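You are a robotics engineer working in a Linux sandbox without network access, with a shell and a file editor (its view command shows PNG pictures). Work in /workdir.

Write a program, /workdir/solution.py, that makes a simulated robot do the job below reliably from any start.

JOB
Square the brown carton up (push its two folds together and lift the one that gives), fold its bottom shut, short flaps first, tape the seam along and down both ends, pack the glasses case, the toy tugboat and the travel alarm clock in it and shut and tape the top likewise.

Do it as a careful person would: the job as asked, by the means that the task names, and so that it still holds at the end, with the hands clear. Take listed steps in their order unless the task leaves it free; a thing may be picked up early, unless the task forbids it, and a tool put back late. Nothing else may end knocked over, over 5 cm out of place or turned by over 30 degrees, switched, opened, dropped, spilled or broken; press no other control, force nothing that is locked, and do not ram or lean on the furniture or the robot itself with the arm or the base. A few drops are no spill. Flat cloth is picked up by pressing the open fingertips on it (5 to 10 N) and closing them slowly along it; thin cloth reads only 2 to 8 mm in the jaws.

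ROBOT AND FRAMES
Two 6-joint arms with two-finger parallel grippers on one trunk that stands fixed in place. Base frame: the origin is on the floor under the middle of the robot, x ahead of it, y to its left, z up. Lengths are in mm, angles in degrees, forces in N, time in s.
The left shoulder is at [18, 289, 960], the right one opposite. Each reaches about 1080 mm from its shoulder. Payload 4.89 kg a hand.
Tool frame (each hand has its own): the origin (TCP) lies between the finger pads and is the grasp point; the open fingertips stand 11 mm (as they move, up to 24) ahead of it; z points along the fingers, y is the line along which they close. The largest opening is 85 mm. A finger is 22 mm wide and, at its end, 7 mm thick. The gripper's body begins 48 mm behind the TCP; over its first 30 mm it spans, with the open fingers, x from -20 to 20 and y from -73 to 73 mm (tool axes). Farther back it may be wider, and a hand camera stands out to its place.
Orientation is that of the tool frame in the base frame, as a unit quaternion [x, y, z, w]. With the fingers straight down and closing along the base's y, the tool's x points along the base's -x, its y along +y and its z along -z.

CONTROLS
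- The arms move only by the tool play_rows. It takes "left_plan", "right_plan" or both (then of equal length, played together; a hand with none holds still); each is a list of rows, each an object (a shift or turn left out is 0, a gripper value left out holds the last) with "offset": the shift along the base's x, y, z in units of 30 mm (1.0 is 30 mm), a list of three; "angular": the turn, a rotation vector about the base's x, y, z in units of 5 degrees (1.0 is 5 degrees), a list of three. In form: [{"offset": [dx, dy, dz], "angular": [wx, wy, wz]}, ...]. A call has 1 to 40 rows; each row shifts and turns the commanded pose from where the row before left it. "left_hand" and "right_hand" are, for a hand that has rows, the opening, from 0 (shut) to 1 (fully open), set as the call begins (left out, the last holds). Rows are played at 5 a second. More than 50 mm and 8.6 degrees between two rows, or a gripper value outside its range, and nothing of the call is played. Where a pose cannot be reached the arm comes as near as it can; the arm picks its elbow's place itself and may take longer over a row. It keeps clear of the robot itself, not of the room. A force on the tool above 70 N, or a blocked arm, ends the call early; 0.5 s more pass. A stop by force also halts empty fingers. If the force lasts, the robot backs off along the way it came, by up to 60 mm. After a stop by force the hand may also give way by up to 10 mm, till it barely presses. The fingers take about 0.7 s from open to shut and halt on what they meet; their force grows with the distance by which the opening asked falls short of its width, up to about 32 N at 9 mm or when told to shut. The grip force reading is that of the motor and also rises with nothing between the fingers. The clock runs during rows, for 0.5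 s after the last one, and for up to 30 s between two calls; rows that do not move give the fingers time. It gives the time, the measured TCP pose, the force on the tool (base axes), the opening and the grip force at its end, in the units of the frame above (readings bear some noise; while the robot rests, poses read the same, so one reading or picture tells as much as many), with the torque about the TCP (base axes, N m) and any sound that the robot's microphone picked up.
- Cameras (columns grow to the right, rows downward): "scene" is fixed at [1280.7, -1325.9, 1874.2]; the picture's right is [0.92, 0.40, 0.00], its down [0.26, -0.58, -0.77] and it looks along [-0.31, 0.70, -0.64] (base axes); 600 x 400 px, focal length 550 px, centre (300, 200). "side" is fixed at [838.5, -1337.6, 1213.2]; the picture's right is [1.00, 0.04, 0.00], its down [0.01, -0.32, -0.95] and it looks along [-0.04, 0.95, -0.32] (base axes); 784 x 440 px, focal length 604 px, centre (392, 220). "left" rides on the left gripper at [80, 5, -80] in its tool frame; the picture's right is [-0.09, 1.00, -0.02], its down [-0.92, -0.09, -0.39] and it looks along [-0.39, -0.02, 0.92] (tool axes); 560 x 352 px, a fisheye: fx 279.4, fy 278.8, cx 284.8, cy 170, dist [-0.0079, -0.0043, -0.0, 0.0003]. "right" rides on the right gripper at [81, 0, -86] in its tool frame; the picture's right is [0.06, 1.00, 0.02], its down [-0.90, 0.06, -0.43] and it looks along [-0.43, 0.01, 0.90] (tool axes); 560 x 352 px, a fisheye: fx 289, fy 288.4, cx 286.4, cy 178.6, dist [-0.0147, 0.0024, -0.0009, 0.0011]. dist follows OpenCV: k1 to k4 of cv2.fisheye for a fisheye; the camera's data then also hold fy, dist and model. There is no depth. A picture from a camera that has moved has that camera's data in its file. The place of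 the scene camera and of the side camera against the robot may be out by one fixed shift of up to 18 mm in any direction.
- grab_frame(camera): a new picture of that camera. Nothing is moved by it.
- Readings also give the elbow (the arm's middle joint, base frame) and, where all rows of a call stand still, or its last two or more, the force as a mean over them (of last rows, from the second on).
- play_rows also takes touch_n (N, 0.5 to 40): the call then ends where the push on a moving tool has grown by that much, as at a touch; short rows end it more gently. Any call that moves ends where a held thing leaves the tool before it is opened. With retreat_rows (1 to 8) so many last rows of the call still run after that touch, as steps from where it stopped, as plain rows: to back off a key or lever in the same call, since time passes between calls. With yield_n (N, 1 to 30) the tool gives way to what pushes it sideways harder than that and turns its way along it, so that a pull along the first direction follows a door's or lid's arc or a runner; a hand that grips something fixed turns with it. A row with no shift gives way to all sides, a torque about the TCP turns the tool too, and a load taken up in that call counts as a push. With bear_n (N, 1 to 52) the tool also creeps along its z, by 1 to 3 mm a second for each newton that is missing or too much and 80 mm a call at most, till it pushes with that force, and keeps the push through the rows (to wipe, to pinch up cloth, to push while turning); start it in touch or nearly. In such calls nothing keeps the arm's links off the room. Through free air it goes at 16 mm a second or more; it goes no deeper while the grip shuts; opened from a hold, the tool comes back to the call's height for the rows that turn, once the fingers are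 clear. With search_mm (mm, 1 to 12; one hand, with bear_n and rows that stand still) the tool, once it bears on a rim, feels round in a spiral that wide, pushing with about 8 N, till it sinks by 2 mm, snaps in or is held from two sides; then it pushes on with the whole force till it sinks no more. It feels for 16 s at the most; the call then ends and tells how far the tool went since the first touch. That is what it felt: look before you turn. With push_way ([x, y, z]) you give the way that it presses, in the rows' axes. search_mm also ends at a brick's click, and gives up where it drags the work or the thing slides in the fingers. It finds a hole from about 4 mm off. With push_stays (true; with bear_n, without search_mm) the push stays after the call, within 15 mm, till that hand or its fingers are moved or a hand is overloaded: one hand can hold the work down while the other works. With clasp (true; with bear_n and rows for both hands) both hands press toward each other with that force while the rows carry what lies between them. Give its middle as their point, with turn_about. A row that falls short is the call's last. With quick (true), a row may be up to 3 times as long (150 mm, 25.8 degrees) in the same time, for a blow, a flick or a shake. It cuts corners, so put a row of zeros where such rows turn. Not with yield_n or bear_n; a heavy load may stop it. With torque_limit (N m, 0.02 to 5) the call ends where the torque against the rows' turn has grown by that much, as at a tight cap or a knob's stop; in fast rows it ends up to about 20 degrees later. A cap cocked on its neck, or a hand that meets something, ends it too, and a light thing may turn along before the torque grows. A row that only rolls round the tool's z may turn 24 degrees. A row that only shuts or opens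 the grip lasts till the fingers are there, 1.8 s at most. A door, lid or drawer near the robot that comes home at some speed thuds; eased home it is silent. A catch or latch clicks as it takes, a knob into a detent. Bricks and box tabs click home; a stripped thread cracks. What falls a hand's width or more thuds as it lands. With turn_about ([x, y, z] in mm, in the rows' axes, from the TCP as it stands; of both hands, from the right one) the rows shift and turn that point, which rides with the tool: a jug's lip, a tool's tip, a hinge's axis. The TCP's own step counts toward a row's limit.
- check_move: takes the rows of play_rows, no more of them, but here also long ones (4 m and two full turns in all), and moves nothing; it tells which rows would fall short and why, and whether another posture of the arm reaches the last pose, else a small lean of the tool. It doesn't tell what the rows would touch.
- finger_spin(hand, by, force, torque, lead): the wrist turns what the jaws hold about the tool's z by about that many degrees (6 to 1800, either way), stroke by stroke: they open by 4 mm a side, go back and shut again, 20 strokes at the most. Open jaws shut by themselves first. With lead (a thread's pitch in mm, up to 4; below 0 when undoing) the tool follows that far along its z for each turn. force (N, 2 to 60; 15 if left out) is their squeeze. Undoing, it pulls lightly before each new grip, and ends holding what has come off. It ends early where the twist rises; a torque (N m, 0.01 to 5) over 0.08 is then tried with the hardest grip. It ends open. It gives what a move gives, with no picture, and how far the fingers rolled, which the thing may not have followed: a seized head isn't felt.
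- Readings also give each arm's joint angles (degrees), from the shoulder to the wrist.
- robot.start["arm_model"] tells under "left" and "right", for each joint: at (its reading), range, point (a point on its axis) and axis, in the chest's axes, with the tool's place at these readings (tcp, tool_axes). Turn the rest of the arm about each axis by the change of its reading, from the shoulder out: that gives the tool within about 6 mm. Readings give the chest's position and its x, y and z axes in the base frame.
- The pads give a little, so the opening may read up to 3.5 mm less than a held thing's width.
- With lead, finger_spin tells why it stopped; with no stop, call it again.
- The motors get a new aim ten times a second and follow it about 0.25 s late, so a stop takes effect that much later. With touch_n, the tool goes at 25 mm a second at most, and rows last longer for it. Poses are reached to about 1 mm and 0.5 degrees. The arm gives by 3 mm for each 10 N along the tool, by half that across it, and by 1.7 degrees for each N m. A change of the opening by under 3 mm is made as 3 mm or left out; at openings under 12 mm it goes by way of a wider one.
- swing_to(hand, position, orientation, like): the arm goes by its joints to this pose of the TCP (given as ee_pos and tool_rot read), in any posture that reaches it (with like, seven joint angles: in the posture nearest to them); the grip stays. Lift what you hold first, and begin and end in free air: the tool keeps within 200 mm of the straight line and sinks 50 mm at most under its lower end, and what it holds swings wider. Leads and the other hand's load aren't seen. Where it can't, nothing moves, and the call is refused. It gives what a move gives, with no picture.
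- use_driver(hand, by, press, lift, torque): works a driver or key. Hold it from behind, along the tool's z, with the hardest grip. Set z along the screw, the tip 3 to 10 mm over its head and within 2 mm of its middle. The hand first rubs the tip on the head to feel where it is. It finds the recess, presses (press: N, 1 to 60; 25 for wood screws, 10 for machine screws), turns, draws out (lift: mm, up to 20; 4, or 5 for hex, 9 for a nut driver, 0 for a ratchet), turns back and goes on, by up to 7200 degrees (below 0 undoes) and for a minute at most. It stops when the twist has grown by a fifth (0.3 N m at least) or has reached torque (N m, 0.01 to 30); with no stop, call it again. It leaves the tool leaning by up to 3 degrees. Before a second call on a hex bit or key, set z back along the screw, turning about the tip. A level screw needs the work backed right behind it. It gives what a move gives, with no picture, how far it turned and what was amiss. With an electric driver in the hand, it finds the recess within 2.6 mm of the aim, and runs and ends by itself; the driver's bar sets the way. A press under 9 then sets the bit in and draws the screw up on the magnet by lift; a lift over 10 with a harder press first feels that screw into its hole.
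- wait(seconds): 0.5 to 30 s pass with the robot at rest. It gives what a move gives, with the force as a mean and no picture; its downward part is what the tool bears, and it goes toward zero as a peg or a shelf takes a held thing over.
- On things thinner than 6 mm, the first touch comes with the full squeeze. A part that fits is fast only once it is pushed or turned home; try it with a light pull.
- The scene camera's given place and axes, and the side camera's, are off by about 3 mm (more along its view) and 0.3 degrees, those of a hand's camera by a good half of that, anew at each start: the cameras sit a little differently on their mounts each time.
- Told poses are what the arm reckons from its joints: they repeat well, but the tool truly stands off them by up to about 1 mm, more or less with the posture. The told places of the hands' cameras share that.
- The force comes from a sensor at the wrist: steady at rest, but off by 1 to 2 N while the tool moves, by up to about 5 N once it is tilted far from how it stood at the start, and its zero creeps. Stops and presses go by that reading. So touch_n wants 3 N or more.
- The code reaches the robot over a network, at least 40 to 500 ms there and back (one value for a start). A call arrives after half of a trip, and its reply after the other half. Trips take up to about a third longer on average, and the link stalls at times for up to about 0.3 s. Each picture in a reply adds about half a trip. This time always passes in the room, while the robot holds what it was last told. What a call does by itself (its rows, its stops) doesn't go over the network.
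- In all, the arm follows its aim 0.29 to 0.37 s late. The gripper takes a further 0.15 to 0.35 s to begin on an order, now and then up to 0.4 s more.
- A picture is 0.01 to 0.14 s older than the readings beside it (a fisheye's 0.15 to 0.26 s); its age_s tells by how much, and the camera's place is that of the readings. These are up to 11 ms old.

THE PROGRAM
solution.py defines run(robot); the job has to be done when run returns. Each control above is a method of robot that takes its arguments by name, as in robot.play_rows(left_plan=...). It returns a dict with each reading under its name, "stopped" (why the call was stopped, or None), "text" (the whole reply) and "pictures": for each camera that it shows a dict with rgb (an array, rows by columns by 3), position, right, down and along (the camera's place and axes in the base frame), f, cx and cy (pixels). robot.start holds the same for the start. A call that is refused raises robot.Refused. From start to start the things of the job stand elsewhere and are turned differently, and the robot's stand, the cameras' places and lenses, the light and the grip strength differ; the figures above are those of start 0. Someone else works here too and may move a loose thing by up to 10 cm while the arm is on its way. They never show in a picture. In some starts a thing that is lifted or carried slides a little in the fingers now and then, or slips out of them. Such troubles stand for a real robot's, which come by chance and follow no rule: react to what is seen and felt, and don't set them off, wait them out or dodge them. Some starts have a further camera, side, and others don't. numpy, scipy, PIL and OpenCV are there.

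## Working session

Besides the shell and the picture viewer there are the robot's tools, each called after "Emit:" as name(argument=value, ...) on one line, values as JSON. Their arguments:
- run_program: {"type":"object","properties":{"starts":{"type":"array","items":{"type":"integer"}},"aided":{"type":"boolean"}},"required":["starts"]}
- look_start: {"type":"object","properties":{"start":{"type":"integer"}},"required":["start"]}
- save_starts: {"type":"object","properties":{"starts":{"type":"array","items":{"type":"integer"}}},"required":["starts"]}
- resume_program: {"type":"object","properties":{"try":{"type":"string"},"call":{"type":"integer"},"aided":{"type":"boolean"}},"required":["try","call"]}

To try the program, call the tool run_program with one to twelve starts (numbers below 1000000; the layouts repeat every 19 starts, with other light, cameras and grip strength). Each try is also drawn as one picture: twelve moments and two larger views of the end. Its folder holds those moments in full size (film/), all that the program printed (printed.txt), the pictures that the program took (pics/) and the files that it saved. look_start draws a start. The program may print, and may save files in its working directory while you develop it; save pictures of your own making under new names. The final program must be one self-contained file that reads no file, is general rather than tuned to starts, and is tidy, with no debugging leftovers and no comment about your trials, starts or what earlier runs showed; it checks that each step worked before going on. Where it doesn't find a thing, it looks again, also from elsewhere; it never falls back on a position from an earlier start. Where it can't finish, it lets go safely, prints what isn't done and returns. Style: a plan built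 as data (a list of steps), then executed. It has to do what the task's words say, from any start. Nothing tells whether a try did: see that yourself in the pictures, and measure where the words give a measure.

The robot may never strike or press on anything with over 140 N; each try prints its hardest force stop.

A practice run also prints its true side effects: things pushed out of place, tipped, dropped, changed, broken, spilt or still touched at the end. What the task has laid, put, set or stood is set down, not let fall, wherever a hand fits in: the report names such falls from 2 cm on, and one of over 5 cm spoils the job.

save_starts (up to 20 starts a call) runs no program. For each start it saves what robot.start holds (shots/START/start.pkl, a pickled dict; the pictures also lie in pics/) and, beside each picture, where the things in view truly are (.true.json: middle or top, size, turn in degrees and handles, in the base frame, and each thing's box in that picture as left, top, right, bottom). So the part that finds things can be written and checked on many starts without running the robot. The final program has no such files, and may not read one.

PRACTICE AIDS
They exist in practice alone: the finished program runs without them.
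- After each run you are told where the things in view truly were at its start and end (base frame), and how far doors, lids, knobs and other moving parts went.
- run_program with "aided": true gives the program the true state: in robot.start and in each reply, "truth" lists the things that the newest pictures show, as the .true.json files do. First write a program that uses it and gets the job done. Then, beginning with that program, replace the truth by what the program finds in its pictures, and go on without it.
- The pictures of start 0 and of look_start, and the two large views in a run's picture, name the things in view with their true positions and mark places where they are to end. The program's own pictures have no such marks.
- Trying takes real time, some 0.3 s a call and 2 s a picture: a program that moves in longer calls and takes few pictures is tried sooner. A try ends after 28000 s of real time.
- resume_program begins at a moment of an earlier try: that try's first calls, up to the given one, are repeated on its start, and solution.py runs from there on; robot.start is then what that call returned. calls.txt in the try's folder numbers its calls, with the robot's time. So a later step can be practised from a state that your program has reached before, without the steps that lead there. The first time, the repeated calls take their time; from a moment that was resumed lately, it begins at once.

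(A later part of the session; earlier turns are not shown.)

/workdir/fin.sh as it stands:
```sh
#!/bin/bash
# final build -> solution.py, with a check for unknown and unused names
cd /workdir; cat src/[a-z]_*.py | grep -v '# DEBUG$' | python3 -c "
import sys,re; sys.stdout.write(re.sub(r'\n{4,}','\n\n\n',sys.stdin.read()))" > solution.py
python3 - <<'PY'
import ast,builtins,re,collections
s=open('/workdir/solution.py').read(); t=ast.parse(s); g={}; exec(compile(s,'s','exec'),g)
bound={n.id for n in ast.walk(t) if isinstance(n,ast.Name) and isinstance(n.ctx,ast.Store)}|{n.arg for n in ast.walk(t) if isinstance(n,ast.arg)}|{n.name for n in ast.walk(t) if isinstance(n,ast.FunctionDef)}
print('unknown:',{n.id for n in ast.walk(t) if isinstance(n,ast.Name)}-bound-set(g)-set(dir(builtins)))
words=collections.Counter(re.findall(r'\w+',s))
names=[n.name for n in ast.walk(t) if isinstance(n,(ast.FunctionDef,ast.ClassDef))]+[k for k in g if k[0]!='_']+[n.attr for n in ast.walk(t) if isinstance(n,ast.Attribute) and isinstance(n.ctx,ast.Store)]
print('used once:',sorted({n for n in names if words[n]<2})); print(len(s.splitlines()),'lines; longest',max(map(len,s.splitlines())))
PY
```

```bash
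cd /workdir && cat src/d_vision.py src/g_bench.py
```

```text
# ---------------------------------------------------------------- seeing

AHEAD = (700, 0)
Fit = collections.namedtuple('Fit', 'pose quality cover')


def prism(outline, low, high):
    return np.array([(x, y, z) for x, y in outline for z in (low, high)], float)


def block(*spans):
    return np.array(list(itertools.product(*spans)), float)


def circle(x, y, radius):
    return [(x + radius * cos(a), y + radius * sin(a)) for a in range(0, 360, 20)]


def corners(box):
    return apply(box[0], block(*[(-h, h) for h in box[1]]))


class Sight:
    """A hand camera's picture, cast onto a rectangle of a plane and divided into cells."""

    def __init__(self, shot, plane, half, cell=2.0):
        picture, (centres, radii) = shot
        self.plane, self.half, self.cell = plane, np.array(half[:2], float), cell
        self.eye = apply(inv(plane), picture['position'])
        u, v = np.meshgrid(*[np.arange(-h, h, cell, dtype=np.float32) for h in self.half])
        self.points = apply(plane, np.stack([u, v, 0 * u], -1))
        rays = self.points - picture['position']
        rays /= np.linalg.norm(rays, axis=-1, keepdims=True)
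        x, y, z = (rays @ picture[axis] for axis in ('right', 'down', 'along'))
        angle = np.arctan2(np.hypot(x, y), z)
        scale = angle * np.polyval([*picture['dist'][::-1], 1], angle ** 2) / (np.hypot(x, y) + 1e-9)
        column = np.float32(picture['cx'] - 0.5 + picture['f'] * scale * x)
        row = np.float32(picture['cy'] - 0.5 + picture['fy'] * scale * y)
        height, width = picture['rgb'].shape[:2]
        self.seen = (angle < 0.93) & (column > 1) & (column < width - 2) & (row > 1) & (row < height - 2)
        self.colour = np.log(cv2.remap(np.float32(picture['rgb']), column, row, cv2.INTER_LINEAR) + 4)
        toward = centres - picture['position']
        tangent = (toward ** 2).sum(-1) - radii ** 2
        behind = (rays[::3, ::3] @ toward[tangent > 0].T > np.sqrt(tangent[tangent > 0])).any(-1)
        self.seen &= cv2.resize(np.uint8(behind), self.seen.shape[::-1]) == 0

    def cast(self, points):
        """Outline, in cells, of a convex body as it appears on the plane."""
        local = apply(inv(self.plane), points) - self.eye
        flat = self.eye[:2] + local[:, :2] * (self.eye[2] / np.maximum(-local[:, 2:], 20))
        return cv2.convexHull(np.float32((flat + self.half) / self.cell))[:, 0]

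    def covered(self, bodies):
        return filled(map(self.cast, bodies), self.seen.shape)

    def balance(self, where=True):
        """Takes the table's grey, as it appears in `where`, for neutral."""
        dull = self.seen & where & (np.ptp(self.colour, axis=-1) < 0.33)
        if dull.sum() > 200:
            grey = np.median(self.colour[dull], 0)
            near = dull & (np.ptp(self.colour - grey, axis=-1) < 0.12) & (np.abs(self.colour - grey)[..., 1] < 0.35)
            self.colour = self.colour - (np.median(self.colour[near], 0) if near.any() else grey)
        return self

    def shows(self, tint):
        """For each cell, from -1 (surely not of this tint) over 0 (unseen, or white) to 1 (surely so)."""
        r, g, b = np.moveaxis(self.colour, -1, 0)
        white = np.minimum(b - 0.35, 0.25 - np.abs(r - b))
        margin = {'blue': lambda: b - r - 0.22,
                  'red': lambda: np.minimum(r - 2 * g + b - 0.15, r - g - 0.33),
                  'yellow': lambda: np.minimum(g - b - 0.25, 2 * g - r - b - 0.2),
                  'brown': lambda: np.minimum(r - b - 0.2, 0.5 - r + g),
                  'white': lambda: white,
                  'warm or bright': lambda: np.maximum(r - b - 0.3, g - 0.3),
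                  'printed': lambda: cv2.morphologyEx(cv2.medianBlur(white * self.seen, 3), cv2.MORPH_CLOSE, np.ones((81, 81))),
                  'grey': lambda: np.minimum(2 * (0.12 - np.ptp(self.colour, axis=-1)), 0.3 - g)}[tint]()
        return np.float32(np.clip(margin / 0.1, np.clip(white / 0.1, -1, 0), 1) * self.seen)


def filled(outlines, shape):
    mask = np.zeros(shape, np.uint8)
    for outline in outlines:
        cv2.fillConvexPoly(mask, np.int32(16 * outline), 1, shift=4)
    return mask > 0


def enclosed(values, outlines):
    """Sum of a map within the union of convex outlines."""
    points = np.vstack(outlines)
    low, high = np.clip([points.min(0) - 1, points.max(0) + 2], 0, values.shape[::-1]).astype(int)
    window = values[low[1]:high[1], low[0]:high[0]]
    return float(window[filled([outline - low for outline in outlines], window.shape)].sum()) if window.size else 0


def fit(sights, tint, bodies, guesses, posed):
    """Finds the pose, posed(x, y, angle), in which convex bodies cover their tint best."""
    def pose_of(p):
        return posed(p[0], p[1], math.degrees(p[2] / size))

    def cost(p):
        there = [apply(pose_of(p), body) for body in bodies]
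        return -sum(enclosed(values, [sight.cast(body) for body in there]) for sight, values in zip(sights, maps))

    def descend(p, reach, within):
        simplex = np.vstack([p, p + reach * np.eye(3)])
        return minimize(cost, p, method='Nelder-Mead', options={'initial_simplex': simplex, 'xatol': within, 'fatol': 1e9}).x

    size = np.abs(np.vstack(bodies)[:, :2]).max()
    maps = [cv2.GaussianBlur(sight.shows(tint), (0, 0), min(size / 30, 4)) for sight in sights]
    starts = sorted((np.array([x, y, math.radians(yaw) * size]) for x, y, yaw in guesses), key=cost)[:4]
    best = descend(min((descend(p, size / 5, 2) for p in starts), key=cost), 3, 0.1)
    return Fit(pose_of(best), likeness(sights, tint, bodies, pose_of(best)), -cost(best))


def likeness(sights, tint, bodies, pose):
    """From 0 to 1: how much of the bodies' outline is seen, with their tint within it and none without."""
    inside, outside, rim = [], [], 0
    for sight in sights:
        values = sight.shows(tint)
        mask, brush = np.uint8(sight.covered([apply(pose, body) for body in bodies])), np.ones((3, 3), np.uint8)
        inner = cv2.erode(mask, brush, iterations=2) > cv2.erode(mask, brush, iterations=5)
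        outer = cv2.dilate(mask, brush, iterations=5) > cv2.dilate(mask, brush, iterations=2)
        inside += list(values[inner & (values != 0)] > 0)
        outside += list(values[outer & sight.seen] <= 0)
        rim = max(rim, np.count_nonzero(values[inner]) / max(inner.sum(), 1))
    return np.mean(inside or 0) * np.mean(outside or 0) * math.sqrt(rim)


def doubt(sights, tint, bodies):
    """From -1 to 1: how much better bodies would cover their tint if they lay a finger's width aside, or nowhere."""
    def gain(others):
        changes = np.concatenate([(values * (sight.covered(others) * 1 - mask)).ravel()
                                  for sight, values, mask in zip(sights, maps, masks)])
        return changes.sum() / (np.abs(changes).sum() + 60)

    maps, masks = [sight.shows(tint) for sight in sights], [sight.covered(bodies) for sight in sights]
    return max([gain([])] + [gain([body + (x, y, 0) for body in bodies]) for x, y in circle(0, 0, 18)[::2]])


def search(sights, tint, bodies):
    """Tries the bodies on each patch of their tint that has about the right size; returns the best fit."""
    middle = (bodies[-1].min(0) + bodies[-1].max(0)) / 2
    footprint = sum(cv2.contourArea(cv2.convexHull(np.float32(body[:, :2]))) for body in bodies)
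    spots = []
    for sight in sights:
        solid = cv2.morphologyEx(np.uint8(sight.shows(tint) > 0), cv2.MORPH_OPEN, np.ones((3, 3), np.uint8))
        _, _, stats, centres = cv2.connectedComponentsWithStats(solid)
        for area, centre in zip(stats[1:, 4] * sight.cell ** 2, centres[1:] * sight.cell - sight.half):
            spot = centre + (sight.eye[:2] - centre) * middle[2] / sight.eye[2]
            if 0.08 < area / footprint < 6 and all(np.linalg.norm(spot - other) > 25 for other in spots):
                spots.append(spot)
    fits = [fit(sights, tint, bodies, [(*(spot - apply(turn(Z, yaw), middle)[:2]), yaw) for yaw in range(0, 360, 8)],
                lambda x, y, yaw: sights[0].plane @ placed(x, y, 0, yaw)) for spot in spots]
    fits = [each for each in fits if np.all(np.abs(apply(inv(sights[0].plane) @ each.pose, middle)[:2]) < sights[0].half)]
    return max(fits, key=lambda each: each.quality ** 3 * each.cover, default=Fit(None, 0, 0))


def table_level(shots):
    """Height of the level plane on which the pictures agree best about the outline of the flat carton."""
    def outline(shot, z):
        sight, brush = Sight(shot, frame((*AHEAD, z)), (450, 600), 6), np.ones((15, 15), np.uint8)
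        sight.balance(np.linalg.norm(sight.points[..., :2] - AHEAD, axis=-1) < 250)
        brown = cv2.morphologyEx(np.float32(sight.shows('brown') > 0), cv2.MORPH_OPEN, brush)
        return np.dstack(np.gradient(cv2.GaussianBlur(brown, (0, 0), 2))), cv2.erode(np.uint8(sight.seen), brush) > 0

    def agreement(z):
        pairs = itertools.combinations([outline(shot, z) for shot in shots], 2)
        one, two = np.hstack([(a[in_a & in_b], b[in_a & in_b]) for (a, in_a), (b, in_b) in pairs])
        return (one * two).sum() / math.sqrt((one ** 2).sum() * (two ** 2).sum() + 1)

    rough = max(range(620, 840, 15), key=agreement)
    return float(max(range(rough - 9, rough + 10, 3), key=agreement))


def table_pose(shots, level):
    """Pose of the table-sized rectangle that holds the most grey and has the sharpest edges."""
    def rectangle(yaw):
        grey, sharp = (cv2.warpAffine(m, cv2.getRotationMatrix2D((200, 200), yaw, 1), (400, 400)) for m in (votes, edges))
        columns, rows = (2 * HALF_TABLE // 5 + 1).tolist()
        score = cv2.boxFilter(grey, -1, (columns, rows), normalize=False, borderType=cv2.BORDER_CONSTANT)
        for (axis, reach, line), side in itertools.product(((1, columns // 2, (1, rows)), (0, rows // 2, (columns, 1))), (-1, 1)):
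            rim = sharp * (np.roll(grey, 3 * side, axis) > 0)
            score += 3 * np.roll(cv2.boxFilter(rim, -1, line, normalize=False), -reach * side, axis)
        _, most, _, (column, row) = cv2.minMaxLoc(score)
        return most, plane @ turn(Z, yaw) @ frame((5 * column - 1000, 5 * row - 1000, 0))

    plane = frame((*AHEAD, level))
    sights = [Sight(shot, plane, (1000, 1000), 5) for shot in shots]
    for sight in sights:
        sight.seen &= ~sight.covered([corners(BODY[0])])
        sight.balance(np.linalg.norm(sight.points[..., :2] - AHEAD, axis=-1) < 250)
    agreed, seen = sum(sight.shows('grey') > 0 for sight in sights), sum(sight.seen * 1 for sight in sights)
    votes = np.float32(np.where(agreed > 0.6 * seen, np.minimum(seen, 2) / 2, np.where(seen > 0, -0.4, -0.05)))
    edges = np.float32(sum(np.tanh(8 * np.sqrt(np.square(np.gradient(sight.colour, axis=(0, 1))).sum((0, 3)))) * sight.seen
                           for sight in sights))
    return max((rectangle(yaw) for yaw in np.arange(0, 180, 0.5)), key=lambda found: found[0])[1]


# ---------------------------------------------------------------- finding the things

class Bench(Arms):
    """The arms together with what they have found out about the table and the things on it."""

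    def __init__(self, robot):
        super().__init__(robot)
        self.places, self.shapes, self.mounts, self.doubts = {}, {}, {}, {}
        self.sighted = HANDS
        self.forms = {shape.name: [each for each in SHAPES if each.name == shape.name] for shape in SHAPES}

    def note(self, name, pose, shape=None):
        self.places[name], self.shapes[name] = pose, shape or self.shapes[name]
        self.things[name] = box_around(pose, self.shapes[name].bounds)
        if name == LEAFLET:
            self.things[name] = box_around(pose @ frame((0, -96, 0)) @ turn(X, -24), ((-210, 210), (0, 170), (0, 295)))

    def shot(self, hand):
        picture = self.robot.grab_frame(camera=hand)['pictures'][hand]
        axes = Rotation.from_matrix(np.column_stack([picture[axis] for axis in ('right', 'down', 'along')])).as_matrix()
        self.mounts[hand] = inv(self.pose(hand)) @ frame(picture['position'], axes)
        return picture, tuple(map(np.concatenate, zip(*[self.balls(each) for each in HANDS])))

    def sight(self, shot, without, height=0):
        """The table as a picture shows it, without some of the known things."""
        sight = Sight(shot, moved(self.top, height * Z), HALF_TABLE - 10, 1.5)
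        sight.seen &= ~sight.covered([corners(BODY[0])])
        sight.seen &= ~sight.covered([apply(self.places[name], body * 1.04) for name in without
                                      for body in self.shapes[name].bodies + [TAPE_ROLL] * (name == GUN)])
        return sight.balance()

    def sight_on_carton(self, shot, without):
        """A sight in which the flat carton has the table's grey, so that what lies on it stands out."""
        sight = self.sight(shot, set(without) - {CARTON}, FLAT.bounds[2, 1])
        within_rim = sight.covered([apply(self.places[CARTON], FLAT.bodies[0] * 1.04)]) & sight.seen
        hue = sight.colour - sight.colour.mean(-1, keepdims=True)
        if within_rim.any():
            sight.colour[within_rim & (np.linalg.norm(hue - np.median(hue[within_rim], 0), axis=-1) < 0.25)] = 0
        return sight

    def others(self, name):
        return [other for other in self.places if other != name and other in self.things]

    def rest(self, *hands):
        for hand in hands:
            if distance(self.aim[hand], lookout(hand))[0] > 5:
                self.travel(hand, lookout(hand))

    def make_way(self, hand, poses):
        """Takes the other arm aside if it is near to where a hand is to go."""
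        if mutual_gap(self.balls(hand, joints_for(hand, poses)), self.balls(OTHER[hand])).min() < 60:
            self.rest(OTHER[hand])

    def overview(self):
        """Pictures of the whole table, taken by both hands from high up. They also tell whether a camera is dazzled."""
        shots = []
        for ahead, lean in ((150, 15), (0, -10)):
            self.play({hand: lookout(hand, ahead, lean) for hand in HANDS}, rest=3, grips=dict.fromkeys(HANDS, STROKE))
            shots += [self.shot(hand) for hand in HANDS]
        self.sighted = [hand for hand, (picture, _) in zip(HANDS, shots) if np.mean(picture['rgb'] > 245) < 0.35] or HANDS
        return shots

    def look(self, box, margin, sides, tilts=(0, 15, 30, 45, 55)):
        """Takes a camera to where it sees all of a box, leaning toward one of the sides, and takes a picture."""
        points, views = corners(box), []
        target = points.mean(0)
        for hand in self.sighted:
            poses, costs = [], []
            for tilt, around, roll in itertools.product(tilts, range(-50, 51, 25), range(0, 360, 30)):
                toward = apply(turn(Z, around), unit(sides[hand] * (1, 1, 0)))
                camera = tool_at(target, leaning(toward, tilt), toward) @ turn(Z, roll)
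                local = apply(inv(camera), points)
                back = max(((np.abs(local[:, :2]) + margin) / (0.9, 0.42) - local[:, 2:]).max(), 250)
                for farther in (0, 200, 400, 600):
                    poses.append(camera @ frame(-Z * (back + farther)) @ turn(X, -9) @ inv(self.mounts[hand]))
                    costs.append(tilt + back / 10 + abs(around) / 3 + farther / 2)
            q = joints_for(hand, np.array(poses))
            for k in np.flatnonzero(joint_room(q) > 6):
                views.append((costs[k] + 0.1 * np.abs(q[k] - self.joints(hand)).max(), hand, poses[k], q[k]))
        for _, hand, pose, q in sorted(views, key=lambda view: view[0]):
            balls, resting = self.balls(hand, q, STROKE), self.balls(OTHER[hand], joints_for(OTHER[hand], lookout(OTHER[hand])))
            if min(own_gap(balls), self.room_gap(balls), mutual_gap(balls, resting)) > 25:
                if box_gap(self.balls(OTHER[hand]), box) < 150:
                    self.rest(OTHER[hand])
                self.make_way(hand, [pose])
                self.travel(hand, pose, STROKE)
                return self.shot(hand)
        raise Trouble('no camera gets the view that is needed')

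    def is_taped(self, top):
        """Whether a band of another colour shows along the seam and down each end of the carton."""
        def share(shot, face, length, contrast):
            sight = Sight(shot, face, (length / 2, 60), 1)
            colour = cv2.blur(sight.colour, (5, 1))
            middle, sides = np.median(colour[48:72], 0), np.median(np.vstack([colour[:24], colour[-24:]]), 0)
            print('   ', (100 * np.linalg.norm(middle - sides, axis=-1))[::int(length / 10)].round().astype(int))  # DEBUG
            return np.mean(np.linalg.norm(middle - sides, axis=-1) > contrast)

        place, shares = self.places[CARTON], []
        for end in (place @ turn(Z, 90 - 90 * MIRROR[hand]) for hand in reversed(self.sighted)):
            edge = box_around(end, ((40, HALF_LENGTH), (-60, 60), (top - 70, top)))
            shot = self.look(edge, 25, dict.fromkeys(HANDS, end[:3, 0]), (45, 55))
            shares += [share(shot, end @ frame((55, 0, top)), 110, 0.04),
                       share(shot, end @ frame((HALF_LENGTH, 0, top - 23)) @ turn(Y, 90), 36, 0.3)]
        return min(shares) > 0.7

    def is_packed(self, name):
        """Whether enough of a thing's tint stands out from the floor of the open carton, deep shadows aside."""
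        place = self.locate(CARTON)
        shot = self.look(self.things[CARTON], 50, {hand: MIRROR[hand] * place[:3, 0] for hand in HANDS}, (0, 15))
        sight = Sight(shot, place @ frame(30 * Z), (HALF_LENGTH, HALF_WIDTH))
        light = sight.colour.max(-1)
        sight.seen &= light > np.median(light) - 0.4
        sight.colour -= light[..., None]
        sight.colour -= np.median(sight.colour[sight.seen], 0)
        area = np.sum(sight.shows(self.shapes[name].tint) > 0) * sight.cell ** 2
        print('  packed', name, area)  # DEBUG
        return area > {CASE: 2500, BOAT: 300, CLOCK: 500}[name]

    def recognise(self, name, sights, least):
        """Notes where, and in which of its forms, the sights show a thing. Returns whether they do so well enough."""
        def merit(pair):
            found, form = pair
            quality = found.quality - 0.1 * (name == GUN and form is not TAPE_GUN)
            return quality > least, quality if name == GUN else found.cover * (1 + 0.01 * (pair is fits[0]))

        fits = [(search(sights, shape.tint, shape.bodies), shape) for shape in self.forms[name]]
        (pose, _, _), shape = best = max(fits, key=merit)
        seen(self, name, fits, sights)  # DEBUG
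        if not merit(best)[0]:
            return False
        middle = frame(np.mean(shape.bounds, 1))
        ways = [pose, pose @ middle @ turn(Z, 180) @ inv(middle)]
        if shape is FLAT:
            pose = max(ways, key=lambda way: sum(sight.shows('white')[sight.covered([apply(way, LABEL)])].clip(0).sum()
                                                 for sight in sights))
        elif name == CARTON:
            pose = min(ways, key=lambda way: way[1, 0])
        self.note(name, pose, shape)
        return True

    def spot(self, name, shots, without, least):
        """Looks in pictures for a thing on the table, and then on the flat carton."""
        views = [self.sight] + [self.sight_on_carton] * (CARTON in without and self.shapes[CARTON] is FLAT)
        return any(self.recognise(name, [view(shot, without) for shot in shots], least) for view in views)

    def locate(self, name):
        """Finds a thing anew: where it was, then around there, then anywhere on the table."""
        misses = 0
        for _ in range(6):
            before = box_around(self.places[name], self.shapes[name].bounds)
            sides = {hand: shoulder(hand) - before[0][:3, 3] for hand in HANDS}
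            if name == CARTON and len(self.shapes[name].bodies) > 1:
                sides = {hand: MIRROR[hand] * before[0][:3, 0] for hand in HANDS}
            shot = self.look(before, 25 + 0.3 * before[1][2] + 60 * (misses % 2), sides)
            if self.spot(name, [shot], self.others(name), 0.55):
                shift = distance(before[0], self.things[name][0])[0]
                if shift > 7:
                    self.doubts.pop(name, None)
                if shift < 40:
                    return self.places[name]
            else:
                misses += 1
                if misses % 2 == 0:
                    self.rest(*HANDS)
                    self.find_all(self.overview())
        raise Unseen('the %s is not to be seen as it should be' % name)

    def find_all(self, shots):
        """Looks for every thing in the pictures; returns the names of those it did not find."""
        found = []
        for name in self.forms:
            if self.spot(name, shots, found, 0.35):
                found.append(name)
        return [name for name in self.forms if name not in found]

    def bare_spot(self, shots):
        """A spot of the table within easy reach, far from the things and from all that shows a colour."""
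        spots = block(range(400, 850, 25), range(-400, 401, 25), [self.table])
        free = [box_gap((spots[:, None], np.zeros(1)), box) for box in self.things.values()] + [self.on_table(spots)]
        for sight in (self.sight(shot, []) for shot in shots):
            coloured = sight.points[cv2.blur(np.ptp(sight.colour, axis=-1) * sight.seen, (7, 7)) > 0.45][::20]
            free.append(np.linalg.norm(spots[:, None] - coloured, axis=-1).min(-1, initial=110))
        return spots[np.argmax(np.min(free, 0) - 0.1 * np.linalg.norm(spots[:, :2] - AHEAD, axis=1))]

    def feel_table(self, spot):
        """Touches the table with shut fingers, for its exact height."""
        hand = 'left' if spot[1] > 0 else 'right'
        self.travel(hand, tool_at(spot + 35 * Z, Z, -X, (0, 0, fingertip(0))), 0)
        if not self.shift({hand: -110 * Z}, step=3, touch_n=4):
            raise Trouble('the table is not where it seems to be')
        self.shift({hand: 6 * Z}, rest=3)
        self.press({hand: -Z}, 8, 3.3, self.forces())
        self.table = self.pose(hand)[2, 3] - fingertip(0)
        self.shift({hand: 60 * Z})
        self.rest(hand)

    def find_table(self, shots):
        self.top, self.places, self.things = table_pose(shots, self.table), {}, {}
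        missing = self.find_all(shots)
        marker = self.places[LEAFLET][:3, 3] if LEAFLET in self.places else 2 * self.top[:3, 3]
        side = np.sign(apply(inv(self.top), marker)[1])
        self.things['wall'] = (self.top @ frame((0, side * (HALF_TABLE[1] + 200), 0)), np.array([2500, 200, 2000]))
        return missing


def lookout(hand, ahead=0, lean=-10):
    return tool_at((520 + ahead, 230 if hand == 'left' else -400, 1250), leaning(-X, lean), -X)
```

```bash
cd /workdir && ./fin.sh && mkdir -p bak/074 && cp -r src solution.py bak/074/ && grep -c DEBUG solution.py
```

```text
unknown: {'trouble'}
used once: ['run']
1904 lines; longest 130
0
```

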